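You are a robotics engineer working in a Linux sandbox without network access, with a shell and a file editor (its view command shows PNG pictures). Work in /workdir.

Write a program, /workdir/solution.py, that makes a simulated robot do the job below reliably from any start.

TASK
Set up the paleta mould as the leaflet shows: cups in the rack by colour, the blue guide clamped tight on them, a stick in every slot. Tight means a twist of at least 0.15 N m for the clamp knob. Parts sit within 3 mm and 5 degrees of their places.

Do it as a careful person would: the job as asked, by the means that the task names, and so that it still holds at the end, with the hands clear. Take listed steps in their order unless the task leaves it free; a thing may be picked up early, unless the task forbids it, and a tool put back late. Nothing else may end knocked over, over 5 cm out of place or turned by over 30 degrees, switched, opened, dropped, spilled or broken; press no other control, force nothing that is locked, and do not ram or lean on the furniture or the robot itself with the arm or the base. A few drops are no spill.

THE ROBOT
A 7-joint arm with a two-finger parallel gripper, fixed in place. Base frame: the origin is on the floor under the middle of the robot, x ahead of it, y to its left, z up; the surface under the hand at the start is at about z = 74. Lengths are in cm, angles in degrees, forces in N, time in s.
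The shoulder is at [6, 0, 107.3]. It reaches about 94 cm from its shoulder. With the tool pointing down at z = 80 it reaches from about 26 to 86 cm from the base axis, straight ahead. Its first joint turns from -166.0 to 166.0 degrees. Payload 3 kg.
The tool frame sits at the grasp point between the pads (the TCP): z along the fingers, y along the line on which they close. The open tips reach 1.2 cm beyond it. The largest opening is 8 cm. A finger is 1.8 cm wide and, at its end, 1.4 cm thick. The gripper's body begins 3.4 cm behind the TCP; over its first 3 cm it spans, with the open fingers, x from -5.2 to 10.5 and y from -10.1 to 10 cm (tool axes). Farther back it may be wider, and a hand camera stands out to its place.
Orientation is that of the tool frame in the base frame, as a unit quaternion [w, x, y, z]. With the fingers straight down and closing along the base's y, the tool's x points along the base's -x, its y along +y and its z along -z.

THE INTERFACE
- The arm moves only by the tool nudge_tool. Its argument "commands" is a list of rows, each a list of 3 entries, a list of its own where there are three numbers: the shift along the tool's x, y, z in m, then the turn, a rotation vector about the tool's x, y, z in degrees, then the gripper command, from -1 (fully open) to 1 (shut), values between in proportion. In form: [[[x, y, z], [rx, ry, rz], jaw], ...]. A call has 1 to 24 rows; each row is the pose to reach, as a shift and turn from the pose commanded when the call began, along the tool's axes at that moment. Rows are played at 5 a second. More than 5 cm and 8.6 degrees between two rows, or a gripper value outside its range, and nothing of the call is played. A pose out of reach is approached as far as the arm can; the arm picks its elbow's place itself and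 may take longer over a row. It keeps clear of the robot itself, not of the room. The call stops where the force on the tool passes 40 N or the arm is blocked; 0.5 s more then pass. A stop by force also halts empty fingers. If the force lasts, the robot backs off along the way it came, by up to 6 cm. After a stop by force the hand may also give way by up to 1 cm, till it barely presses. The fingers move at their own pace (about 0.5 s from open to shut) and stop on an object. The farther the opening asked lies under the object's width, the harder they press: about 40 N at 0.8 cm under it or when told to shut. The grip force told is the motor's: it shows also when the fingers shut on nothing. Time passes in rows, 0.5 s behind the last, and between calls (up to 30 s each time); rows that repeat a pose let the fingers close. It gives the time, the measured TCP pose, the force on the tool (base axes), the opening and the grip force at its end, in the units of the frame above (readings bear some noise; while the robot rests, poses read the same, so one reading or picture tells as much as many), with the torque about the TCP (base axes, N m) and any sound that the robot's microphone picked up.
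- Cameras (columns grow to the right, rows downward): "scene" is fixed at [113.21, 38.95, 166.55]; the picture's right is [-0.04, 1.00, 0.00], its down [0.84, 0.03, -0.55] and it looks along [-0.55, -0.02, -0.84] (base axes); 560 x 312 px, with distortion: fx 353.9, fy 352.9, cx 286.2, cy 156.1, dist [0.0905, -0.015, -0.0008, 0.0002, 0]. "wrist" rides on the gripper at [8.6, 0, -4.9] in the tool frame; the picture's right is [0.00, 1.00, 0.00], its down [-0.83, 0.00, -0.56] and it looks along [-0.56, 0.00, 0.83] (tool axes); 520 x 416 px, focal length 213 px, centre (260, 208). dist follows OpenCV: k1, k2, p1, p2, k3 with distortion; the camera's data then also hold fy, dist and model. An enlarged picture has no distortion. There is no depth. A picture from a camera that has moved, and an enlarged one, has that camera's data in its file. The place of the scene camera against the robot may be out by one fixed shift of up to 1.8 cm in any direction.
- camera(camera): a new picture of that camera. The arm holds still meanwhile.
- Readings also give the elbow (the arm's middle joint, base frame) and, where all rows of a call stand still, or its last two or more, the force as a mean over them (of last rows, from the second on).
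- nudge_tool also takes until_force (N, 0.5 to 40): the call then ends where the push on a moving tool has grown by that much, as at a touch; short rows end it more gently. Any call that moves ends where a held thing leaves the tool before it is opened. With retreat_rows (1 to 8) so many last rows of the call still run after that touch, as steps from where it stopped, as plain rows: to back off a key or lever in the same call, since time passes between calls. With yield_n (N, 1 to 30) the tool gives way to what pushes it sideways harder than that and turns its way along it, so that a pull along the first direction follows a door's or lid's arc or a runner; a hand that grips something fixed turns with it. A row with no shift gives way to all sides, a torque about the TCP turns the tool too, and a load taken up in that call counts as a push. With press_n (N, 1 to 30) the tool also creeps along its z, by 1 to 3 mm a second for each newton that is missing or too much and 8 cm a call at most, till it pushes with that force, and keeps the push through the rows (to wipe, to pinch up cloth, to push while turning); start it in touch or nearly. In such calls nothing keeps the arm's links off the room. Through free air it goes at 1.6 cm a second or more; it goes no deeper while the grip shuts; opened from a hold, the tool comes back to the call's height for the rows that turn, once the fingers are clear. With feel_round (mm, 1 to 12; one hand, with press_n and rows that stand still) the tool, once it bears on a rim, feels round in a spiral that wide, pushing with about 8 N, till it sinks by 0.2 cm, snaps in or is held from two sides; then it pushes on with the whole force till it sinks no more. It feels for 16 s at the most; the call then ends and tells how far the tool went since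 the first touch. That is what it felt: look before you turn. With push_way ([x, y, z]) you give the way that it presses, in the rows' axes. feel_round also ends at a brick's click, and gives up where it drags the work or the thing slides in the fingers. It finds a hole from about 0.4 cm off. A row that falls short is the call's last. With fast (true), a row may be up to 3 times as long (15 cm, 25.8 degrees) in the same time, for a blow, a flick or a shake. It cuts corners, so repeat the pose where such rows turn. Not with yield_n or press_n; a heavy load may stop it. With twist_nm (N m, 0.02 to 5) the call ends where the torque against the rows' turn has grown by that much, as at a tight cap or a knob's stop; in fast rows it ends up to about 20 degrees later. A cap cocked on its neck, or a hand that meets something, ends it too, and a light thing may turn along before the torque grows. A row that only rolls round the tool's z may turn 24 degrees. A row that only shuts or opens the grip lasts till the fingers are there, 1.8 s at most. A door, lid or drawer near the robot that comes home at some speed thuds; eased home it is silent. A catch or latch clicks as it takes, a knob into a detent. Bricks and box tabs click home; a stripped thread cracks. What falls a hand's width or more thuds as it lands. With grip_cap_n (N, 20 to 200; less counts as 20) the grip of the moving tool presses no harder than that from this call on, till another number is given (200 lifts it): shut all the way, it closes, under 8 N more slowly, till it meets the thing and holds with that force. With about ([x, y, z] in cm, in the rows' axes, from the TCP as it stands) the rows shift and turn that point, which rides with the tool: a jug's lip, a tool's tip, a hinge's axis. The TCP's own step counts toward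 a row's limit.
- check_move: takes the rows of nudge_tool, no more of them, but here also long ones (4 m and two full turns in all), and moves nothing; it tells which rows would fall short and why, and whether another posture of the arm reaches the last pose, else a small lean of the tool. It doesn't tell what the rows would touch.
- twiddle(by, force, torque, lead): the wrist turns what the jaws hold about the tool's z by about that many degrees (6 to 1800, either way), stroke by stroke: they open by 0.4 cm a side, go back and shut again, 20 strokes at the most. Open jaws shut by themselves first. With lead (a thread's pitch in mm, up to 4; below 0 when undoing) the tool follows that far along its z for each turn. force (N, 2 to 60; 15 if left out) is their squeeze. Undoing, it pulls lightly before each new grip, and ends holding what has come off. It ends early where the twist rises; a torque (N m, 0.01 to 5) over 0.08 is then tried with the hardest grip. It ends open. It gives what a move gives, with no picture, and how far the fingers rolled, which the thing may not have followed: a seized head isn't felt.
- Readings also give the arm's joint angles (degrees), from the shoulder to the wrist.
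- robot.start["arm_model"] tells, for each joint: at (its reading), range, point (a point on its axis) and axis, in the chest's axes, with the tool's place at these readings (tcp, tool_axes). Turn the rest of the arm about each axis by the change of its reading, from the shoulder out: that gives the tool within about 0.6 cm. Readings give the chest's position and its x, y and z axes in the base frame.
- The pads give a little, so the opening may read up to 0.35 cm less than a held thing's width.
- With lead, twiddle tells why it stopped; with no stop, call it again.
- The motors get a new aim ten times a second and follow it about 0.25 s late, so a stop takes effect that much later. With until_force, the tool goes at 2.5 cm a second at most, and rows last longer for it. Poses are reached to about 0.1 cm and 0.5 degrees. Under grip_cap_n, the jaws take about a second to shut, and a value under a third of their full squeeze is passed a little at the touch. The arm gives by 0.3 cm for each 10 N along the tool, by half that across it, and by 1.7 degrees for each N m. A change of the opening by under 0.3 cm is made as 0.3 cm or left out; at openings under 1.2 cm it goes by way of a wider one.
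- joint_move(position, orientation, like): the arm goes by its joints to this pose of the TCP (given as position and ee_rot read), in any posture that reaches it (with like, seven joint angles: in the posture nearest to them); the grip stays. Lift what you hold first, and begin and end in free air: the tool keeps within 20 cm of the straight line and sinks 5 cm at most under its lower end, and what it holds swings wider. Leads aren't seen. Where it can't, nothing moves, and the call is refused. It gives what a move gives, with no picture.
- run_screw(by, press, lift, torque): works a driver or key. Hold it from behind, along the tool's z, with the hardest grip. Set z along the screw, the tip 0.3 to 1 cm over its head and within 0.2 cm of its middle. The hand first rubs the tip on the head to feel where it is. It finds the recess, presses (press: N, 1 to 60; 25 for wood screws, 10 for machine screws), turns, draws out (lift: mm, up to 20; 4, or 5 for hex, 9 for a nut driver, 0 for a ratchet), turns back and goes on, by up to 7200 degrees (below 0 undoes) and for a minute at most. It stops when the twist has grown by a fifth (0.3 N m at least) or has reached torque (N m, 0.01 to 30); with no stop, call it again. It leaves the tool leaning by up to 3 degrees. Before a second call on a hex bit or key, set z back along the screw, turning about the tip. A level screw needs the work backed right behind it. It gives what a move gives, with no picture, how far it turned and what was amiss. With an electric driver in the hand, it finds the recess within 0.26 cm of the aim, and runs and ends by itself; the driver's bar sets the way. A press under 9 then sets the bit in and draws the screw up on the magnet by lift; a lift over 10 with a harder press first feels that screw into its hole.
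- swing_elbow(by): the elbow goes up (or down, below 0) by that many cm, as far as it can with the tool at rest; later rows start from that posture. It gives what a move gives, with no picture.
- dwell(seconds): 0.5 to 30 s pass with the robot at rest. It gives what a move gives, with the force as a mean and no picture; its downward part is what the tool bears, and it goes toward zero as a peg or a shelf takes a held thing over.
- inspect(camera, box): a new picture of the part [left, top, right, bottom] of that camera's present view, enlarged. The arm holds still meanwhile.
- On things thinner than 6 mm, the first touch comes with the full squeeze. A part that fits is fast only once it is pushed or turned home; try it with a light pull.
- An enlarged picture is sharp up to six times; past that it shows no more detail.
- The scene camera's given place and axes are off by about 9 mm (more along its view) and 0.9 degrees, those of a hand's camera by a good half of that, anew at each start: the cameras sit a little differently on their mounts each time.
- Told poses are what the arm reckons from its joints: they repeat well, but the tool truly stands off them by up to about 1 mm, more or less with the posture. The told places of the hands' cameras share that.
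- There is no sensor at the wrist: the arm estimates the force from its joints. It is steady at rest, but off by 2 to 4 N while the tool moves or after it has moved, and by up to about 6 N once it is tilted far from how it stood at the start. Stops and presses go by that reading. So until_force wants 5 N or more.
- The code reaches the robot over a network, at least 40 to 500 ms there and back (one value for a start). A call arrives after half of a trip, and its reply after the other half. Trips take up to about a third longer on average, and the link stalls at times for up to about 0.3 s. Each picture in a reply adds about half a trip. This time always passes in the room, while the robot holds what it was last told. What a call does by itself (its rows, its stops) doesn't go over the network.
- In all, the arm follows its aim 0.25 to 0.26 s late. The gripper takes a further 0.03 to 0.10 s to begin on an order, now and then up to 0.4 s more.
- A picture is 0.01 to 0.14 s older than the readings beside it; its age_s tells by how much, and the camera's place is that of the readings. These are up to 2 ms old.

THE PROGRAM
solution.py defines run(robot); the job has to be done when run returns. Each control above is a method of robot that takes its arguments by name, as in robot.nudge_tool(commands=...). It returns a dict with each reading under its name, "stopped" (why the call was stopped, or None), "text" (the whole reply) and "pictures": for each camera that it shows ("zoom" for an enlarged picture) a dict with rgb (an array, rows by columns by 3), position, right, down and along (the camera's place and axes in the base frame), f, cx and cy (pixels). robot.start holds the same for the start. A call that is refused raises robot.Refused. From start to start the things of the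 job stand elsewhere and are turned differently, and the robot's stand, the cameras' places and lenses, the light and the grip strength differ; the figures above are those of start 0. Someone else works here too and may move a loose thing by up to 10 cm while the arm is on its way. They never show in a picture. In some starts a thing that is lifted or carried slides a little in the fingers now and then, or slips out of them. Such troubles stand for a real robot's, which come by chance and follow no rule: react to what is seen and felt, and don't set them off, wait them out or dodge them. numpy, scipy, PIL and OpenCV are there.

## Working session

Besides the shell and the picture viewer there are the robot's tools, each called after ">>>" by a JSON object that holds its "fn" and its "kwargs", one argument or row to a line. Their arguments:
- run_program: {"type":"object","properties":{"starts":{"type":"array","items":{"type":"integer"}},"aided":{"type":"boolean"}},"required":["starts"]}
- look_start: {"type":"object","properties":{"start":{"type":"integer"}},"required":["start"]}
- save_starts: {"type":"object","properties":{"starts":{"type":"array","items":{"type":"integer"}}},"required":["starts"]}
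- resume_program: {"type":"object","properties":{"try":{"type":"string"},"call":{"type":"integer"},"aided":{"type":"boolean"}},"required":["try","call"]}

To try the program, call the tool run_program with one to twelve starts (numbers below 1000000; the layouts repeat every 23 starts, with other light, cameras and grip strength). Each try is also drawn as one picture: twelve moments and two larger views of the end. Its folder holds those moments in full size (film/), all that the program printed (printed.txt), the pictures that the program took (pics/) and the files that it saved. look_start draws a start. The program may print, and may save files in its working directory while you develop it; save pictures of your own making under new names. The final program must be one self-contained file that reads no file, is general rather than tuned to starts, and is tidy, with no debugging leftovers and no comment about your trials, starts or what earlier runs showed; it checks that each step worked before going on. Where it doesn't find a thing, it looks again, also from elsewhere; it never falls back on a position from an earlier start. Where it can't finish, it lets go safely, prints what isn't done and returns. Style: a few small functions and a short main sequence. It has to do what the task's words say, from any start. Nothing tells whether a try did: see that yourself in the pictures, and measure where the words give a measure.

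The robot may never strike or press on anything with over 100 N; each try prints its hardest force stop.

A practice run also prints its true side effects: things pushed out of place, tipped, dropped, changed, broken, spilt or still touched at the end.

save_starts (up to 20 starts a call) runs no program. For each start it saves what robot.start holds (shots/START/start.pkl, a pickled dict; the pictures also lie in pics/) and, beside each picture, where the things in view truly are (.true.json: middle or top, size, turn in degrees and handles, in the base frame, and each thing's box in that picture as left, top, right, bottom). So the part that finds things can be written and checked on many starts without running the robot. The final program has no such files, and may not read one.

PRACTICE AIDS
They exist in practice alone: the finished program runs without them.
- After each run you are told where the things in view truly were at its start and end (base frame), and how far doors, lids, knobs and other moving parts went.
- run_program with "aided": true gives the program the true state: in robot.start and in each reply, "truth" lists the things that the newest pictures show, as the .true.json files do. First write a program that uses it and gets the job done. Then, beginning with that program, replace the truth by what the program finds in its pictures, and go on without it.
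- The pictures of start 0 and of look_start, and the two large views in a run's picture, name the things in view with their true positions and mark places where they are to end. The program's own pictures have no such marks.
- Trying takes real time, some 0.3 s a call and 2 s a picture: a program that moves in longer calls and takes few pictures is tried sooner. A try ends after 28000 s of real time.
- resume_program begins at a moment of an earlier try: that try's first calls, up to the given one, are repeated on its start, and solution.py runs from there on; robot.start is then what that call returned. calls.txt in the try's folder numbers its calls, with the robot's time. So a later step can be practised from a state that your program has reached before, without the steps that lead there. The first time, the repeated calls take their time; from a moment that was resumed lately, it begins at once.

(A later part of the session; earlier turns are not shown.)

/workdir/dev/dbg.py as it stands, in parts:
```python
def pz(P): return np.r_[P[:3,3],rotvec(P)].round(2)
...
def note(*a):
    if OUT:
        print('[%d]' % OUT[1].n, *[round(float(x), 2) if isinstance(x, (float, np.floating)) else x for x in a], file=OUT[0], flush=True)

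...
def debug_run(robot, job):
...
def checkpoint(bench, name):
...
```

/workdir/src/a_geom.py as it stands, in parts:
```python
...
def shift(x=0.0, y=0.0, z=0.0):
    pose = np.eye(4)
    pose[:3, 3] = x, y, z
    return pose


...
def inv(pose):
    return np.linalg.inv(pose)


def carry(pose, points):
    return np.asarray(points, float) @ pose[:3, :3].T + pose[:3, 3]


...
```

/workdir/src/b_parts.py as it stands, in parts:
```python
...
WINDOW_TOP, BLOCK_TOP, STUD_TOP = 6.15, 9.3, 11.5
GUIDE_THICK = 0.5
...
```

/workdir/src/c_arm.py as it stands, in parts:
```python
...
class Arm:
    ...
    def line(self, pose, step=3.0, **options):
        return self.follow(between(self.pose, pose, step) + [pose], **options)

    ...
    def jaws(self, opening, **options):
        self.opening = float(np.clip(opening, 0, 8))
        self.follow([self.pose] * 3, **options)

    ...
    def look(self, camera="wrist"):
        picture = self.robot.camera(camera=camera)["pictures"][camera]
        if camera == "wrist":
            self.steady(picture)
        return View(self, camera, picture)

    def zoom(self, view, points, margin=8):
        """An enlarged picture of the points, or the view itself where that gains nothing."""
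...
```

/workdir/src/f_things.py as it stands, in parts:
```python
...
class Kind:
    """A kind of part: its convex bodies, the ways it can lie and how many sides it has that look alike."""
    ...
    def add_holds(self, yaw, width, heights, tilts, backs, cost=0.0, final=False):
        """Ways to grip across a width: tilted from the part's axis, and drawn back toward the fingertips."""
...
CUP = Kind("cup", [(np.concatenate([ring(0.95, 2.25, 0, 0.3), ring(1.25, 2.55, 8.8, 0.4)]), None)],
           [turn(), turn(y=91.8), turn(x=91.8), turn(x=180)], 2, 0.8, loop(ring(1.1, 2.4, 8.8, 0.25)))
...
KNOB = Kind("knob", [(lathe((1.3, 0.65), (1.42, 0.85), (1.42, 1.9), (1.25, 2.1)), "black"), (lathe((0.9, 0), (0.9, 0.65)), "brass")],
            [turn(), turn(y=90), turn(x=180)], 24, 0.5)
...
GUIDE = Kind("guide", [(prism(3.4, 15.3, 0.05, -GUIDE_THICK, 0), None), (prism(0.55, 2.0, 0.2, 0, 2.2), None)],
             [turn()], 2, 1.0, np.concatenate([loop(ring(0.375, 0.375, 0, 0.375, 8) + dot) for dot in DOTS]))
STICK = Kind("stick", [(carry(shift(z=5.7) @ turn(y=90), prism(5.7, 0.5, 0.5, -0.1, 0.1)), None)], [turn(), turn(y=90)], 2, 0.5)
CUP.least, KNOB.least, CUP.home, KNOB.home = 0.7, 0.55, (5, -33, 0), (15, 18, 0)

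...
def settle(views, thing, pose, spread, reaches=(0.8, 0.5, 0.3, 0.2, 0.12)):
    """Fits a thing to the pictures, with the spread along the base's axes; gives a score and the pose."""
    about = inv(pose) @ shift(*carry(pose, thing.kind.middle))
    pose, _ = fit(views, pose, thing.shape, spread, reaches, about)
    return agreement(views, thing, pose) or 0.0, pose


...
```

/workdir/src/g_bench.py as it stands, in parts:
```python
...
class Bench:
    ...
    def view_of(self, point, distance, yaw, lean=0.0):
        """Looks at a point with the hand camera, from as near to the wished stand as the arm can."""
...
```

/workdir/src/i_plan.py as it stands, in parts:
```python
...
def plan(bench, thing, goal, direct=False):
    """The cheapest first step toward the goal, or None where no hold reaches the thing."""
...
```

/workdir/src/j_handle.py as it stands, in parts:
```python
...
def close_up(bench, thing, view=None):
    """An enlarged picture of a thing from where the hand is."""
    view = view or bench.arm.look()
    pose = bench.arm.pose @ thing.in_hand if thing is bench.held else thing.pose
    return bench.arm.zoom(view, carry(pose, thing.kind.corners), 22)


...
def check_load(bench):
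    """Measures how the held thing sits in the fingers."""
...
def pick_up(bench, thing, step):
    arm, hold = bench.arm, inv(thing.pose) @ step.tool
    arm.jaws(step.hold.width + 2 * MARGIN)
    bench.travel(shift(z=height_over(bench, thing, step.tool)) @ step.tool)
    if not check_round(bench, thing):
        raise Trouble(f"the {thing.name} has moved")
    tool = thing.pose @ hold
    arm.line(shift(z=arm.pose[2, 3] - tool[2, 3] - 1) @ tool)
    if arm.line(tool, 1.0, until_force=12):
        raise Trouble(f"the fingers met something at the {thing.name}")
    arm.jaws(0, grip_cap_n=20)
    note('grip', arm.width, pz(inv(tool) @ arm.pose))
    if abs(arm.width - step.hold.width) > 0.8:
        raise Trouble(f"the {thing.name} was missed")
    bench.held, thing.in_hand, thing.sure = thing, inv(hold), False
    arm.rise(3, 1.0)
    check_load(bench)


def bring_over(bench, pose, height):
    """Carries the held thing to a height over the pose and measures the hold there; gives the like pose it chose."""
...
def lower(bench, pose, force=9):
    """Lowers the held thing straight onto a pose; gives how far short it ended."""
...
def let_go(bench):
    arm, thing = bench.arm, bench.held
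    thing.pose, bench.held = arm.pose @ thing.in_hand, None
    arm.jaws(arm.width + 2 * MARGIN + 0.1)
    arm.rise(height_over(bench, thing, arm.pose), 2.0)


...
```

```bash
cd /workdir; for r in runs/012*; do echo $r; grep -v "seek\|grip\|hover" $r/out.txt | cut -c1-170; done
```

```text
runs/012_start1
[31] rack [56.93  3.89 75.08  0.    0.   -0.03] guide [70.92  3.89 77.08  0.    0.   -0.01] 0.88 [-0.14 -0.48 -0.42  0.16  0.19 -0.62]
[31] plan green cup 0.14 [ -2.38 -33.53  -0.04   0.     0.    92.82] hold [   0.      0.      7.8  -127.28  127.28    0.  ] 2.5 stop [-2.6  3.1  0.5  0.   0.  -0. ]
[41] load green cup 0.97 0.61 [-0.01 -0.07 -0.04  0.05 -0.47 -0.39] 2.46
[46] load green cup 0.92 0.63 [ 0.07  0.03  0.02 -0.08 -0.25  0.18] 2.46
[49] lower False [-0.02 -0.06  0.03  0.08  0.13  0.19] [-1.   0.6  4. ]
[53] seated -0.02 0.93 [ 0.07 -0.01 -0.05  0.04 -0.33  0.18]
[53] plan yellow cup 0.15 [ 10.93 -21.81  -0.05   0.     0.    72.02] hold [   0.      0.      7.8  -127.28  127.28    0.  ] 2.5 stop [ 2.6 -3.1  0.5  0.   0.  -0. ]
[63] load yellow cup 0.94 0.67 [ 0.02 -0.13 -0.03 -0.09 -0.52  0.35] 2.46
[68] load yellow cup 0.83 0.64 [ 0.06  0.02  0.04 -0.12 -0.4  -0.43] 2.46
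[71] lower False [-0.04 -0.06  0.02  0.13  0.2   0.05] [-2.8  2.4  3.6]
[75] seated -0.02 0.82 [-0.    0.04 -0.02  0.13  0.16  0.07]
[75] plan red cup 0.17 [ 16.12 -38.86  -0.09   0.     0.   130.48] hold [   0.      0.      7.8  -127.28  127.28    0.  ] 2.5 stop [ 2.6 -9.3  0.5  0.   0.  -0. ]
[85] load red cup 0.98 0.71 [ 0.02 -0.1   0.04 -0.11 -0.46 -0.28] 2.46
[90] load red cup 0.96 0.63 [ 0.04  0.08  0.03  0.2  -0.25  0.18] 2.46
[93] lower False [-0.   -0.04  0.03 -0.06 -0.07 -0.1 ] [0.3 1.8 4. ]
[97] seated -0.03 0.81 [-0.01  0.05 -0.08  0.39  0.3   0.29]
[97] plan purple cup 0.18 [  3.44 -36.47  -0.04   0.     0.   179.21] hold [   0.      0.      7.8  -127.28  127.28    0.  ] 2.5 stop [-2.6  9.3  0.5  0.   0.  -0. ]
[111] load purple cup 0.95 0.59 [-0.12  0.02 -0.05  0.13  0.95  0.05] 2.46
[116] load purple cup 0.96 0.64 [ 0.06 -0.09  0.05 -0.16 -0.3  -0.  ] 2.46
[119] lower False [-0.05 -0.01  0.03  0.16 -0.29 -0.07] [ 1.3 -1.1  4.4]
[123] seated -0.03 0.99 [-0.07  0.05 -0.06 -0.03  0.22  0.25]
[123] plan yellow cup 0.62 [ -7.4  -21.81   0.     0.     0.   134.61] hold [  -0.     -0.      8.4  -127.28  127.28    0.  ] 2.5 stop [-2.6 -3.1  0.5  0.   0.  -0. ]
[135] load yellow cup 0.95 0.71 [-0.01 -0.14 -0.05 -0.14 -0.14  0.01] 2.4
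[140] load yellow cup 0.82 0.64 [ 0.05  0.05  0.03  0.08 -0.14  0.35] 2.4
[143] lower False [ 0.    0.    0.03  0.05 -0.06  0.26] [-1.3 -1.   2.5]
[147] seated -0.03 0.76 [-0.01 -0.04 -0.02 -0.17  0.08 -0.35]
[147] plan green cup 0.62 [  17.12  -26.71   -0.06   -0.     -0.   -168.32] hold [  -0.     -0.      8.4  -127.28  127.28    0.  ] 2.5 stop [ 2.6  3.1  0.5  0.   0.  -0. 
[159] load green cup 0.96 0.54 [-0.06 -0.   -0.04  0.17  0.58  0.09] 2.43
[164] load green cup 0.97 0.53 [ 0.06  0.01  0.01  0.06 -0.47  0.17] 2.43
[167] lower False [-0.01  0.02  0.07  0.3  -0.15 -0.29] [ 0.  -0.8  2.6]
[171] seated -0.07 0.89 [-0.01  0.17 -0.15  0.16 -0.28 -0.02]
[171] plan purple cup 0.63 [  3.51 -19.46  -0.04   0.     0.     1.26] hold [  -0.     -0.      8.4  -127.28  127.28    0.  ] 2.5 stop [ 2.6  9.3  0.5  0.   0.  -0. ]
[184] load purple cup 0.93 0.65 [ 0.17  0.18 -0.05  0.23 -1.14  0.64] 2.4
[189] load purple cup 0.97 0.65 [-0.08 -0.07  0.01 -0.16  0.46  0.1 ] 2.4
[192] lower False [-0.06 -0.01  0.05  0.2   0.09 -0.04] [-2.9  3.8  5.6]
[196] seated -0.05 0.98 [ 0.01 -0.04 -0.04 -0.06 -0.22 -0.27]
[196] plan red cup 0.6 [  3.61 -26.45  -0.02   0.     0.    61.38] hold [  -0.     -0.      8.4  -127.28  127.28    0.  ] 2.5 stop [-2.6 -9.3  0.5  0.   0.  -0. ]
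[207] load red cup 0.98 0.64 [ 0.03 -0.15 -0.07 -0.12 -0.38  0.03] 2.46
[212] load red cup 0.95 0.63 [ 0.06  0.04  0.05 -0.11 -0.56 -0.25] 2.46
[215] lower False [-0.05 -0.01  0.01  0.12 -0.15 -0.21] [0.7 0.5 1.5]
[219] seated -0.01 0.8 [ 0.04 -0.03 -0.08 -0.09  0.02  0.31]
[219] CHECKPOINT cups
[219] END cpu 28.5
runs/012_start2
[31] rack [48.17 39.55 75.14  0.    0.   44.98] guide [58.08 49.45 77.14  0.    0.   44.99] 0.85 [-0.02 -0.01  0.22  0.46  0.32 -0.13]
[31] plan red cup 0.15 [ -1.33 -27.5   -0.01   0.     0.    79.99] hold [   0.      0.      7.8  -127.28  127.28    0.  ] 2.5 stop [ 2.6 -9.3  0.5  0.   0.   0. ]
[41] load red cup 0.98 0.58 [ 0.05 -0.06  0.04 -0.58 -0.72  0.7 ] 2.48
[47] load red cup 0.96 0.68 [ 0.03  0.04  0.02  0.23 -0.5  -0.65] 2.46
[50] lower False [-0.11 -0.05  0.02 -0.16 -0.16 -0.06] [-5.   3.9  4. ]
[54] seated -0.02 0.83 [-0.04  0.04 -0.08  0.36  0.07  0.01]
[54] plan purple cup 0.15 [  7.51 -21.46  -0.01   0.     0.    66.95] hold [   0.      0.      7.8  -127.28  127.28    0.  ] 2.5 stop [-2.6  9.3  0.5  0.   0.   0. ]
[64] load purple cup 0.96 0.52 [ 0.02 -0.45 -0.08 -3.3  -0.33  1.8 ] 2.46
[66] Traceback (most recent call last):
  File "solution.py", line 1256, in debug_run
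    job(bench)
    ~~~^^^^^^^
  File "solution.py", line 1291, in job
    fill_rack(bench)
    ~~~~~~~~~^^^^^^^
  File "solution.py", line 1220, in fill_rack
    install(bench, cup, places.pop(i)[1], seat_cup)
    ~~~~~~~^^^^^^^^^^^^^^^^^^^^^^^^^^^^^^^^^^^^^^^^
  File "solution.py", line 1209, in install
    return seat(bench, goal)
  File "solution.py", line 1183, in seat_cup
    goal = bring_over(bench, goal, 10)
  File "solution.py", line 1148, in bring_over
    bench.travel(shift(z=height) @ pose @ inv(thing.in_hand))
    ~~~~~~~~~~~~^^^^^^^^^^^^^^^^^^^^^^^^^^^^^^^^^^^^^^^^^^^^^
  File "solution.py", line 846, in travel
    raise Trouble(f"a move was stopped: {stop}")
<run_path>.Trouble: a move was stopped: stopped in row 3: the held thing left the tool; the commanded pose is now the measured one
```

```bash
cd /workdir && python3 - <<'E'
s=open('src/f_things.py').read()
s=s.replace('STICK = Kind(','''GUIDE.add_holds(90, 1.1, (1.5,), (0, 12), (0,), final=True)
GUIDE.add_holds(0, 4.0, (1.6,), (0, 12, 24), (0, 0.4), 0.5)
STICK = Kind(''')
s=s.replace("CUP.least, KNOB.least,","GUIDE.least = 0.6\nCUP.least, KNOB.least,")
open('src/f_things.py','w').write(s)
s=open('src/j_handle.py').read()
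s=s.replace("arm.jaws(0, grip_cap_n=20)","arm.jaws(0, grip_cap_n=20 if thing.kind is CUP else 40)")
open('src/j_handle.py','w').write(s)
E
cat > dev/t5.py <<'E'

def shot(bench, pts, m=10):
    sc = bench.arm.look('scene')
    z = bench.arm.zoom(sc, carry(bench.rack, pts), m)
    bench.log.setdefault('shots', []).append(z)

def job(bench):
    arm = bench.arm
    guide = bench.things[0]
    goal = bench.rack @ shift(z=BLOCK_TOP + GUIDE_THICK)
    step = plan(bench, guide, goal)
    note(step.cost, pz(step.hold.pose))
    pick_up(bench, guide, step)
    goal = bring_over(bench, goal, 4)
    shot(bench, [(0, -14.2, 10), (0, -14.2, 14)]); shot(bench, [(0, 14.2, 10), (0, 14.2, 14)])
    arm.line(shift(z=2.6) @ goal @ inv(guide.in_hand))
    check_load(bench)
    shot(bench, [(0, -14.2, 10), (0, -14.2, 14)]); shot(bench, [(0, 14.2, 10), (0, 14.2, 14)])
    short = lower(bench, goal)
    check_load(bench)
    shot(bench, [(0, -14.2, 10), (0, -14.2, 14)]); shot(bench, [(0, 14.2, 10), (0, 14.2, 14)])
    let_go(bench)
    vs = [close_up(bench, guide)]
    for y in (-14.2, 14.2):
        v = bench.view_of(carry(bench.rack, (0, y, 10)), 16, 0, 20)
        vs.append(arm.zoom(v, carry(bench.rack, [(-3, y - 3, 9), (3, y + 3, 11)])))
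    bench.log['shots'] += vs
    score, pose = settle(vs, guide, goal, (.3, .3, .5, 1, 1, 1))
    note('guide', score, pz(inv(goal) @ pose))
    guide.pose, guide.done = goal, True
    checkpoint(bench, 'guide')

def run(robot):
    debug_run(robot, job)
E
dev/mk t5 runs/012_start1/cups.cp; ls runs/012_start2/film
```

```text
call 219
00_0s.png
01_7s.png
02_16s.png
03_30s.png
04_38s.png
05_61s.png
06_67s.png
07_80s.png
08_90s.png
09_103s.png
10_110s.png
11_116s.png
```

>>> {"fn": "resume_program", "kwargs": {
  "try": "012_start1",
  "call": 219
}}

```text
start 1: the program ran to its end; ended at 349 s after 41 calls; force stops 0; side effects: none; picture: runs/013_start1/film.png
truly, at the start (base frame, cm): red paleta cup middle [60.7, -22.5, 79.6], turned -31.0 degrees; paleta stick middle [62.3, 27.5, 80.9], turned 90.0 degrees; red paleta cup middle [73.0, -34.9, 79.6], turned -136.0 degrees; paleta stick middle [56.3, 27.5, 80.9], turned 90.0 degrees; yellow paleta cup middle [49.6, -17.8, 79.6], turned -135.0 degrees; paleta stick middle [62.3, 31.7, 80.9], turned 90.0 degrees; yellow paleta cup middle [67.9, -17.8, 79.6], turned 161.0 degrees; paleta stick middle [56.3, 31.7, 80.9], turned 90.0 degrees; green paleta cup middle [74.1, -22.7, 79.6], turned 99.0 degrees; paleta stick middle [62.3, 35.9, 80.9], turned 90.0 degrees; green paleta cup middle [54.6, -29.5, 79.6], turned -178.0 degrees; paleta stick middle [56.3, 35.9, 80.9], turned 90.0 degrees; purple paleta cup middle [60.5, -15.5, 79.6], turned 90.0 degrees; paleta stick middle [62.3, 40.1, 80.9], turned 90.0 degrees; purple paleta cup middle [60.4, -32.4, 79.6], turned 90.0 degrees; paleta stick middle [56.3, 40.1, 80.9], turned 90.0 degrees
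truly, at the end (base frame, cm): paleta stick middle [62.3, 27.5, 80.9], turned 90.0 degrees; red paleta cup middle [59.6, -5.4, 80.1], turned -90.0 degrees; paleta stick middle [56.3, 27.5, 80.9], turned 90.0 degrees; yellow paleta cup middle [54.4, 0.9, 80.1], turned -90.0 degrees; paleta stick middle [62.3, 31.7, 80.9], turned 90.0 degrees; yellow paleta cup middle [59.6, 0.8, 80.1], turned -90.0 degrees; paleta stick middle [56.3, 31.7, 80.9], turned 90.0 degrees; green paleta cup middle [59.7, 7.1, 80.1], turned 90.0 degrees; paleta stick middle [62.3, 35.9, 80.9], turned 90.0 degrees; green paleta cup middle [54.4, 7.0, 80.1], turned -90.0 degrees; paleta stick middle [56.3, 35.9, 80.9], turned 90.0 degrees; purple paleta cup middle [59.6, 13.2, 80.1], turned 89.0 degrees; paleta stick middle [62.3, 40.1, 80.9], turned 90.0 degrees; purple paleta cup middle [54.4, 13.3, 80.1], turned -90.0 degrees; paleta stick middle [56.3, 40.1, 80.9], turned 90.0 degrees; stick guide middle [57.1, 3.9, 87.2], turned -90.0 degrees
```

View /workdir/runs/012_start2/film.png

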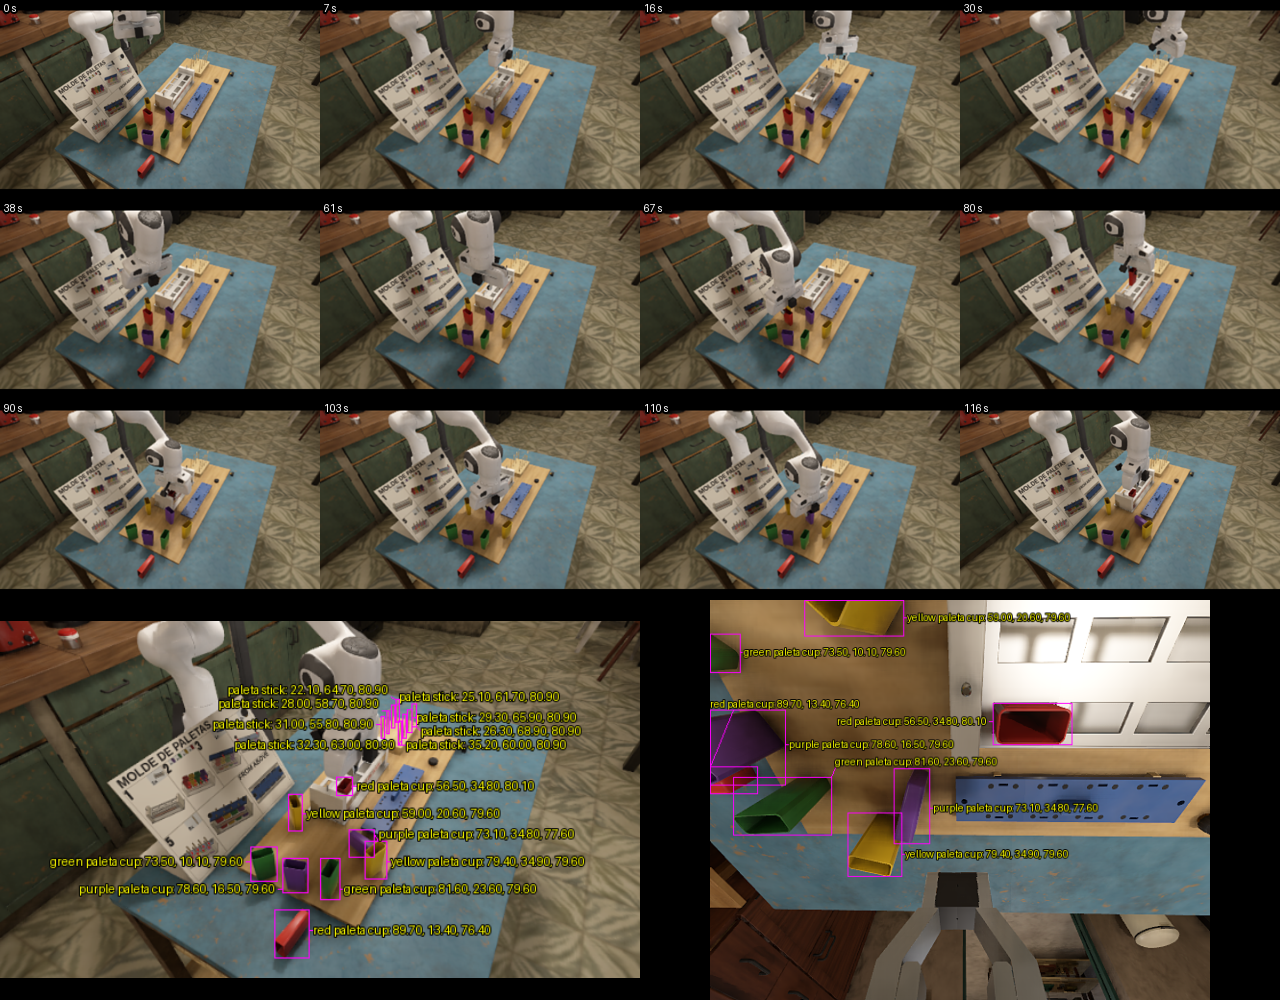

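```bash
cd /workdir && cat runs/013_start1/out.txt && cat dev/t5.py && ls runs/013_start1 && wc -l src/*.py dev/*.py
```

```text
[219] 4.06 [  0.    0.    1.6   0.  180.    0. ]
[223] hover guide 0.65 [ 0.03  0.02 -0.02  0.    0.   -0.04]
[226] grip 4.4 [-0.    0.04 -0.04  0.11 -0.    0.07]
[228] load guide 0.65 0.39 [ 0.26 -0.02  0.07 -0.3   0.16  0.5 ] 4.4
[232] load guide 0.65 0.48 [ 0.03  0.02 -0.03  0.18  0.44 -0.58] 4.4
[238] load guide 0.65 0.45 [ 0.01 -0.    0.    0.02  0.1  -0.11] 4.4
[244] lower True [ 0.06 -0.02 -2.52  0.13  0.22 -0.06] [-0.7 -2.3 -0.9]
[245] load guide 0.65 0.47 [ 0.04 -0.03  0.06 -0.85 -0.96 -0.26] 4.4
[260] guide 0.62 [-0.4   0.02  0.29 -0.05 -0.1  -0.35]
[260] CHECKPOINT guide
[260] END cpu 2.4

def shot(bench, pts, m=10):
    sc = bench.arm.look('scene')
    z = bench.arm.zoom(sc, carry(bench.rack, pts), m)
    bench.log.setdefault('shots', []).append(z)

def job(bench):
    arm = bench.arm
    guide = bench.things[0]
    goal = bench.rack @ shift(z=BLOCK_TOP + GUIDE_THICK)
    step = plan(bench, guide, goal)
    note(step.cost, pz(step.hold.pose))
    pick_up(bench, guide, step)
    goal = bring_over(bench, goal, 4)
    shot(bench, [(0, -14.2, 10), (0, -14.2, 14)]); shot(bench, [(0, 14.2, 10), (0, 14.2, 14)])
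    arm.line(shift(z=2.6) @ goal @ inv(guide.in_hand))
    check_load(bench)
    shot(bench, [(0, -14.2, 10), (0, -14.2, 14)]); shot(bench, [(0, 14.2, 10), (0, 14.2, 14)])
    short = lower(bench, goal)
    check_load(bench)
    shot(bench, [(0, -14.2, 10), (0, -14.2, 14)]); shot(bench, [(0, 14.2, 10), (0, 14.2, 14)])
    let_go(bench)
    vs = [close_up(bench, guide)]
    for y in (-14.2, 14.2):
        v = bench.view_of(carry(bench.rack, (0, y, 10)), 16, 0, 20)
        vs.append(arm.zoom(v, carry(bench.rack, [(-3, y - 3, 9), (3, y + 3, 11)])))
    bench.log['shots'] += vs
    score, pose = settle(vs, guide, goal, (.3, .3, .5, 1, 1, 1))
    note('guide', score, pz(inv(goal) @ pose))
    guide.pose, guide.done = goal, True
    checkpoint(bench, 'guide')

def run(robot):
    debug_run(robot, job)
calls.txt
film
film.png
guide.cp
log.pkl
out.txt
pics
printed.txt
solution.py
   83 src/a_geom.py
   58 src/b_parts.py
  172 src/c_arm.py
  200 src/d_see.py
   99 src/e_survey.py
  166 src/f_things.py
   96 src/g_bench.py
  119 src/h_find.py
   83 src/i_plan.py
  147 src/j_handle.py
   45 dev/ba0.py
   31 dev/ba1.py
   27 dev/col.py
   66 dev/dbg.py
   16 dev/g1.py
   17 dev/g2.py
   19 dev/g3.py
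   41 dev/geo.py
   30 dev/lib.py
   11 dev/m.py
   14 dev/mont.py
   24 dev/o1.py
   33 dev/o2.py
   24 dev/o3.py
   10 dev/o4.py
   15 dev/o5.py
   34 dev/shots.py
   20 dev/t1.py
   17 dev/t2.py
   41 dev/t3.py
    9 dev/t4.py
   34 dev/t5.py
   16 dev/tab.py
 1817 total
```

```bash
cd /workdir && cat src/a_geom.py src/b_parts.py src/c_arm.py
```

```text
"""Sets up the paleta mould: cups by colour, guide, two clamp knobs, eight sticks.

Lengths are in cm and angles in degrees; poses are 4x4 matrices in the base frame.
"""
import itertools
from collections import namedtuple

import cv2
import numpy as np
from scipy.ndimage import binary_fill_holes
from scipy.optimize import least_squares
from scipy.spatial import ConvexHull
from scipy.spatial.transform import Rotation

X, Y, Z = np.eye(3)


class Trouble(Exception):
    """A step could not be done."""


# ---------------------------------------------------------------- poses

def shift(x=0.0, y=0.0, z=0.0):
    pose = np.eye(4)
    pose[:3, 3] = x, y, z
    return pose


def turn(x=0.0, y=0.0, z=0.0):
    """The pose that turns by a rotation vector."""
    pose = np.eye(4)
    pose[:3, :3] = cv2.Rodrigues(np.radians([x, y, z]).astype(float))[0]
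    return pose


def inv(pose):
    return np.linalg.inv(pose)


def carry(pose, points):
    return np.asarray(points, float) @ pose[:3, :3].T + pose[:3, 3]


def rotvec(pose):
    return Rotation.from_matrix(pose[:3, :3]).as_rotvec(degrees=True)


def unit(v):
    return v / np.maximum(np.linalg.norm(v, axis=-1, keepdims=True), 1e-9)


def angle(a, b):
    return np.degrees(np.arccos(np.clip(unit(a) @ unit(b), -1, 1)))


def heading(v):
    return np.degrees(np.arctan2(v[1], v[0]))


def apart(a, b):
    return np.linalg.norm(a[:3, 3] - b[:3, 3])


def level(point, yaw):
    return shift(*point) @ turn(z=yaw)


def downward(point, yaw, lean=0.0):
    """A tool pose whose camera looks toward yaw; with lean > 0 the fingers point that way too."""
    return level(point, yaw) @ turn(y=180 - lean)


def between(a, b, step=4.0, turn_step=7.0):
    """Poses on the straight way from a to b, without a."""
    spin = rotvec(inv(a) @ b)
    count = int(max(apart(a, b) / step, np.linalg.norm(spin) / turn_step)) + 1
    return [shift(*(b[:3, 3] - a[:3, 3]) * k) @ a @ turn(*spin * k)
            for k in np.arange(1, count + 1) / count]


def grid(*axes):
    return np.stack(np.meshgrid(*axes, indexing="ij"), -1)


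# ---------------------------------------------------------------- what the things look like
# The rack's frame lies on the board, under the rack's middle: x toward its label, y along it.

BOARD_HEIGHT = 75.2
TABLE_DROP = 1.2
TABLE = (-32.0, -60.0, -6.0), (48.0, 60.0, -TABLE_DROP)
BOARD = (-11.0, -39.9, -TABLE_DROP), (21.8, 39.9, 0.0)
RACK_BOXES = [((-6.0, -15.4, 0), (6.0, 15.4, 0.3)), ((-5.2, -13.2, 0), (5.2, 13.2, 6.2)),
              ((-5.2, 13.1, 0), (5.2, 15.3, 9.3)), ((-5.2, -15.3, 0), (5.2, -13.1, 9.3)),
              ((-0.3, 13.9, 9), (0.3, 14.5, 11.5)), ((-0.3, -14.5, 9), (0.3, -13.9, 11.5))]
SUPPORTS = [((10.0, y - 0.6, 0), (18.0, y + 0.6, 1.5)) for y in (-9.5, 9.5)]
COLUMNS = (-9.3, -3.1, 3.1, 9.3)
PLACES = [(x, y) for y in COLUMNS for x in (-2.6, 2.6)]
STUDS = (-14.2, 14.2)
WINDOW_TOP, BLOCK_TOP, STUD_TOP = 6.15, 9.3, 11.5
GUIDE_THICK = 0.5
DOTS = np.array([(x, y + side, 0) for x in (-2.4, 2.4) for y in COLUMNS for side in (-1.55, 1.55)])
HOLDER = (-4.8, -8.4, 0.0), (4.8, 8.4, 3.0)
HOLDER_PLACE, GUIDE_PLACE = (2.5, 29.7, 0.0), (14.0, 0.0, 2.0)
POCKETS = [(x, y) for y in (-6.3, -2.1, 2.1, 6.3) for x in (-3.0, 3.0)]
LEAFLET_WIDTH, LEAFLET_HEIGHT, LEAFLET_LEAN = 42.0, 29.9, 30.0
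WOOD = np.array([190.0, 157.0, 112.0])
MARGIN = 0.65
CUP_SEAT = 0.5
COLOURS = ("red", "yellow", "green", "purple")


def outline(half_x, half_y, z=0.0, x=0.0, y=0.0):
    """The four edges of a level rectangle, each as its two ends, counter-clockwise."""
    return loop(np.array([(x + a * half_x, y + b * half_y, z) for a, b in ((1, 1), (-1, 1), (-1, -1), (1, -1))]))


def ring(half_x, half_y, z, radius, count=16):
    """Points round a level rectangle with rounded corners."""
    a = (np.arange(count) + 0.5) * 2 * np.pi / count
    return np.stack([np.sign(np.cos(a)) * (half_x - radius) + radius * np.cos(a),
                     np.sign(np.sin(a)) * (half_y - radius) + radius * np.sin(a), np.full(count, z)], 1)


def loop(points):
    return np.stack([points, np.roll(points, -1, 0)], 1)


def box(pose, low, high):
    """An obstacle: the pose of its middle and its half sizes."""
    low, high = np.array(low, float), np.array(high, float)
    return pose @ shift(*(low + high) / 2), (high - low) / 2


RACK_EDGES = np.concatenate([outline(1.25, 2.54, WINDOW_TOP, x, y) for x, y in PLACES]
                            + [outline(5.0, 1.08, BLOCK_TOP, 0, y) for y in STUDS])
BOARD_EDGES = outline(16.4, 39.9, 0, 5.4)
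GUIDE_EDGES = outline(3.4, 15.25)
HOLDER_EDGES = outline(4.8, 8.4, 3.0)
LEAFLET_FACE = shift(z=0.6) @ turn(y=-LEAFLET_LEAN) @ shift(z=LEAFLET_HEIGHT / 2) @ turn(y=90)
LEAFLET_EDGES = carry(LEAFLET_FACE, outline(LEAFLET_HEIGHT / 2, LEAFLET_WIDTH / 2))


# ---------------------------------------------------------------- the arm's shape and reach

def hand_balls(opening):
    """Balls (x, y, z, radius) in the tool's frame that stand for fingers, body, camera and mount."""
    balls = []
    for side in (-1, 1):
        pad = opening / 2
        balls += [(x, side * (pad + y), z, 0.4) for x in (-0.5, 0.5) for y in (0.4, 1.0) for z in (0.8, 0.2, -0.4)]
        balls += [(x, side * (pad + y), z, 0.55) for x in (-0.45, 0.45) for y, z in ((1.4, -1.3), (2.0, -2.3), (2.1, -3.1))]
    balls += [(x, y, -4.3, 0.95) for x in (-1.15, 1.15) for y in np.linspace(-9.1, 9.1, 15)]
    balls += [(0, y, z, 2.6) for y in np.linspace(-7.6, 7.6, 7) for z in (-6.3, -9.0)]
    balls += [(x, y, z, 0.6) for x in (-4.75, -3.5) for y in (-1.05, 0, 1.05) for z in (-5.2, -8.0)]
    balls += [(9.3, 0, -6.3, 1.85), (6.8, 0, -7.8, 1.0), (5.0, 0, -8.7, 1.0)]
    balls += [(0, 0, -13.0, 4.7), (0, -6.0, -13.0, 3.6), (0, 8.5, -12.0, 2.2)]
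    return np.array(balls)


def distance_to(boxes, points):
    """The signed distance of each point to the nearest box."""
    nearest = np.full(points.shape[:-1], 99.0)
    for pose, half in boxes:
        out = np.abs((points - pose[:3, 3]) @ pose[:3, :3]) - half
        nearest = np.minimum(nearest, np.linalg.norm(np.maximum(out, 0), axis=-1) + np.minimum(out.max(-1), 0))
    return nearest


def clearance(boxes, poses, balls):
    """For each pose, the least gap between the balls that ride on it and the boxes."""
    poses = np.asarray(poses)
    points = balls[:, :3] @ poses[:, :3, :3].transpose(0, 2, 1) + poses[:, None, :3, 3]
    return (distance_to(boxes, points) - balls[:, 3]).min(1)


class Linkage:
    """Forward and inverse kinematics for many postures at once."""

    def __init__(self, start):
        model = start["arm_model"]
        chest = shift(*start["chest position"])
        chest[:3, :3] = np.transpose(start["chest axes"])
        self.points = carry(chest, model["point"])
        self.axes = unit(np.array(model["axis"]) @ chest[:3, :3].T)
        self.at, self.range = np.array(model["at"]), np.array(model["range"])
        self.tool = shift(*carry(chest, model["tcp"]))
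        self.tool[:3, :3] = Rotation.from_matrix(chest[:3, :3] @ np.transpose(model["tool_axes"])).as_matrix()
        self.shoulder = self.points[1]
        p, a = self.points, self.axes
        forearm = [(22, 0, 5.8), (18, 4.5, 4.8), (13, 7.5, 3.4), (8, 8.5, 3.4), (12, 3, 4.0), (0, 7.5, 5.0), (0, 4, 5.2)]
        self.balls = {
            2: [(*p[2] - d * a[2], 5.8) for d in (1, 7, 13, 19)] + [(*p[3] + d * a[3], 5.5) for d in (-6, -2, 2, 6)],
            3: [(*p[4] - d * a[4], 5.8) for d in (28, 33)],
            4: [(*p[4] - d * a[4] + side * a[5], radius) for d, side, radius in forearm],
            5: [(*p[4], 4.9), (*(p[4] + p[6] - 10.7 * a[6]) / 2, 4.9)] + [(*p[6] - d * a[6], 4.6) for d in (7, 11, 15)]}

    def frames(self, joints):
        """How each link has moved since the start, for rows of joint angles."""
        moved, frames = np.eye(4), []
        for i in range(7):
            spin = Rotation.from_rotvec(np.outer(joints[:, i] - self.at[i], self.axes[i]), degrees=True).as_matrix()
            step = np.tile(np.eye(4), (len(joints), 1, 1))
            step[:, :3, :3], step[:, :3, 3] = spin, self.points[i] - spin @ self.points[i]
            moved = moved @ step
            frames.append(moved)
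        return frames

    def poses(self, joints):
        return self.frames(joints)[6] @ self.tool

    def solve(self, poses):
        """The elbow-up joint angles for each tool pose, and whether they reach it."""
        poses = np.asarray(poses)
        bearing = np.degrees(np.arctan2(*(poses[:, :3, 3] - self.shoulder).T[1::-1]))
        joints = np.tile([0.0, 30, 0, 95, 0, 55, 0], (len(poses), 1))
        joints[:, 0] = bearing
        joints[:, 6] = bearing - np.degrees(np.arctan2(-poses[:, 0, 1], poses[:, 1, 1]))
        free = [0, 1, 3, 4, 5, 6]
        for damping in np.geomspace(8, 0.02, 22):
            frames = self.frames(joints)
            now = frames[6] @ self.tool
            spin = Rotation.from_matrix(poses[:, :3, :3] @ now[:, :3, :3].transpose(0, 2, 1)).as_rotvec()
            miss = np.concatenate([poses[:, :3, 3] - now[:, :3, 3], 20 * spin], 1)
            axes = np.stack([frames[i][:, :3, :3] @ self.axes[i] for i in free], 1)
            pivots = np.stack([frames[i][:, :3, :3] @ self.points[i] + frames[i][:, :3, 3] for i in free], 1)
            rates = np.concatenate([np.cross(axes, now[:, None, :3, 3] - pivots), 20 * axes], 2)
            step = np.linalg.solve(rates @ rates.transpose(0, 2, 1) + damping ** 2 * np.eye(6), rates @ miss[..., None])
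            joints[:, free] += np.clip(np.degrees(step[..., 0]), -25, 25)
            joints[:, 3] = np.maximum(joints[:, 3], 31)
        joints[:, 6] = (joints[:, 6] - self.range[6].mean() + 180) % 360 + self.range[6].mean() - 180
        spare = np.array([8, 3, 0, 12, 60, 12, 14])
        inside = (joints > self.range[:, 0] + spare) & (joints < self.range[:, 1] - spare)
        return joints, (np.linalg.norm(miss, axis=1) < 0.05) & inside.all(1)

    def clearance(self, boxes, joints):
        frames = self.frames(joints)
        return np.min([clearance(boxes, frames[i], np.array(balls)) for i, balls in self.balls.items()], 0)


# ---------------------------------------------------------------- moving and looking

class Arm:
    """The robot, in absolute poses, with its corrected cameras."""

    def __init__(self, robot):
        self.robot = robot
        self.linkage = Linkage(robot.start)
        self.opening = 8.0
        self.mounts = []
        self.skew = {"wrist": np.eye(4), "scene": np.eye(4)}
        self.gain = {"wrist": np.ones(3), "scene": np.ones(3)}
        self.note(robot.start)
        self.steady(robot.start["pictures"]["wrist"])

    def note(self, reply):
        w, x, y, z = reply["ee_rot"]
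        self.pose = shift(*reply["position"])
        self.pose[:3, :3] = Rotation.from_quat([x, y, z, w]).as_matrix()
        self.joints, self.width = np.array(reply["joint angles"]), reply["width"]
        self.force, self.steadied = np.array(reply["force"]), False
        return reply

    def steady(self, picture):
        """Takes the tool's pose from the hand camera's place, which is told with less noise."""
        camera = camera_pose(picture)
        if not self.steadied:
            self.mounts.append(inv(self.pose) @ camera)
        mount = np.mean(self.mounts, 0)
        mount[:3, :3] = Rotation.from_matrix(mount[:3, :3]).as_matrix()
        self.pose, self.steadied = camera @ inv(mount), True

    def follow(self, poses, **options):
        """Moves through the poses; gives the reason for a stop, or None."""
        for first in range(0, len(poses), 24):
            steps = [inv(self.pose) @ pose for pose in poses[first:first + 24]]
            rows = [[(step[:3, 3] / 100).tolist(), rotvec(step).tolist(), 1 - self.opening / 4] for step in steps]
            reply = self.note(self.robot.nudge_tool(commands=rows, **options))
            if reply["stopped"]:
                return reply["stopped"]
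        return None

    def line(self, pose, step=3.0, **options):
        return self.follow(between(self.pose, pose, step) + [pose], **options)

    def rise(self, height, step=3.0):
        return self.line(shift(z=height) @ self.pose, step)

    def jaws(self, opening, **options):
        self.opening = float(np.clip(opening, 0, 8))
        self.follow([self.pose] * 3, **options)

    def raise_elbow(self):
        if abs(self.joints[2]) > 20:
            self.note(self.robot.swing_elbow(by=15))

    def look(self, camera="wrist"):
        picture = self.robot.camera(camera=camera)["pictures"][camera]
        if camera == "wrist":
            self.steady(picture)
        return View(self, camera, picture)

    def zoom(self, view, points, margin=8):
        """An enlarged picture of the points, or the view itself where that gains nothing."""
        size = np.array(view.rgb.shape[1::-1])
        pixels = view.project(np.reshape(points, (-1, 3)))
        low, high = np.clip(pixels.min(0) - margin, 0, size), np.clip(pixels.max(0) + margin, 0, size)
        if (high - low).min() < 4 or ((high - low) / size).max() > 0.85:
            return view
        half = np.maximum((high - low) / 2, size / 12)
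        middle = np.clip((low + high) / 2, half, size - half)
        frame = [int(v) for v in (*middle - half, *middle + half)]
        return View(self, view.camera, self.robot.inspect(camera=view.camera, box=frame)["pictures"]["zoom"])
```

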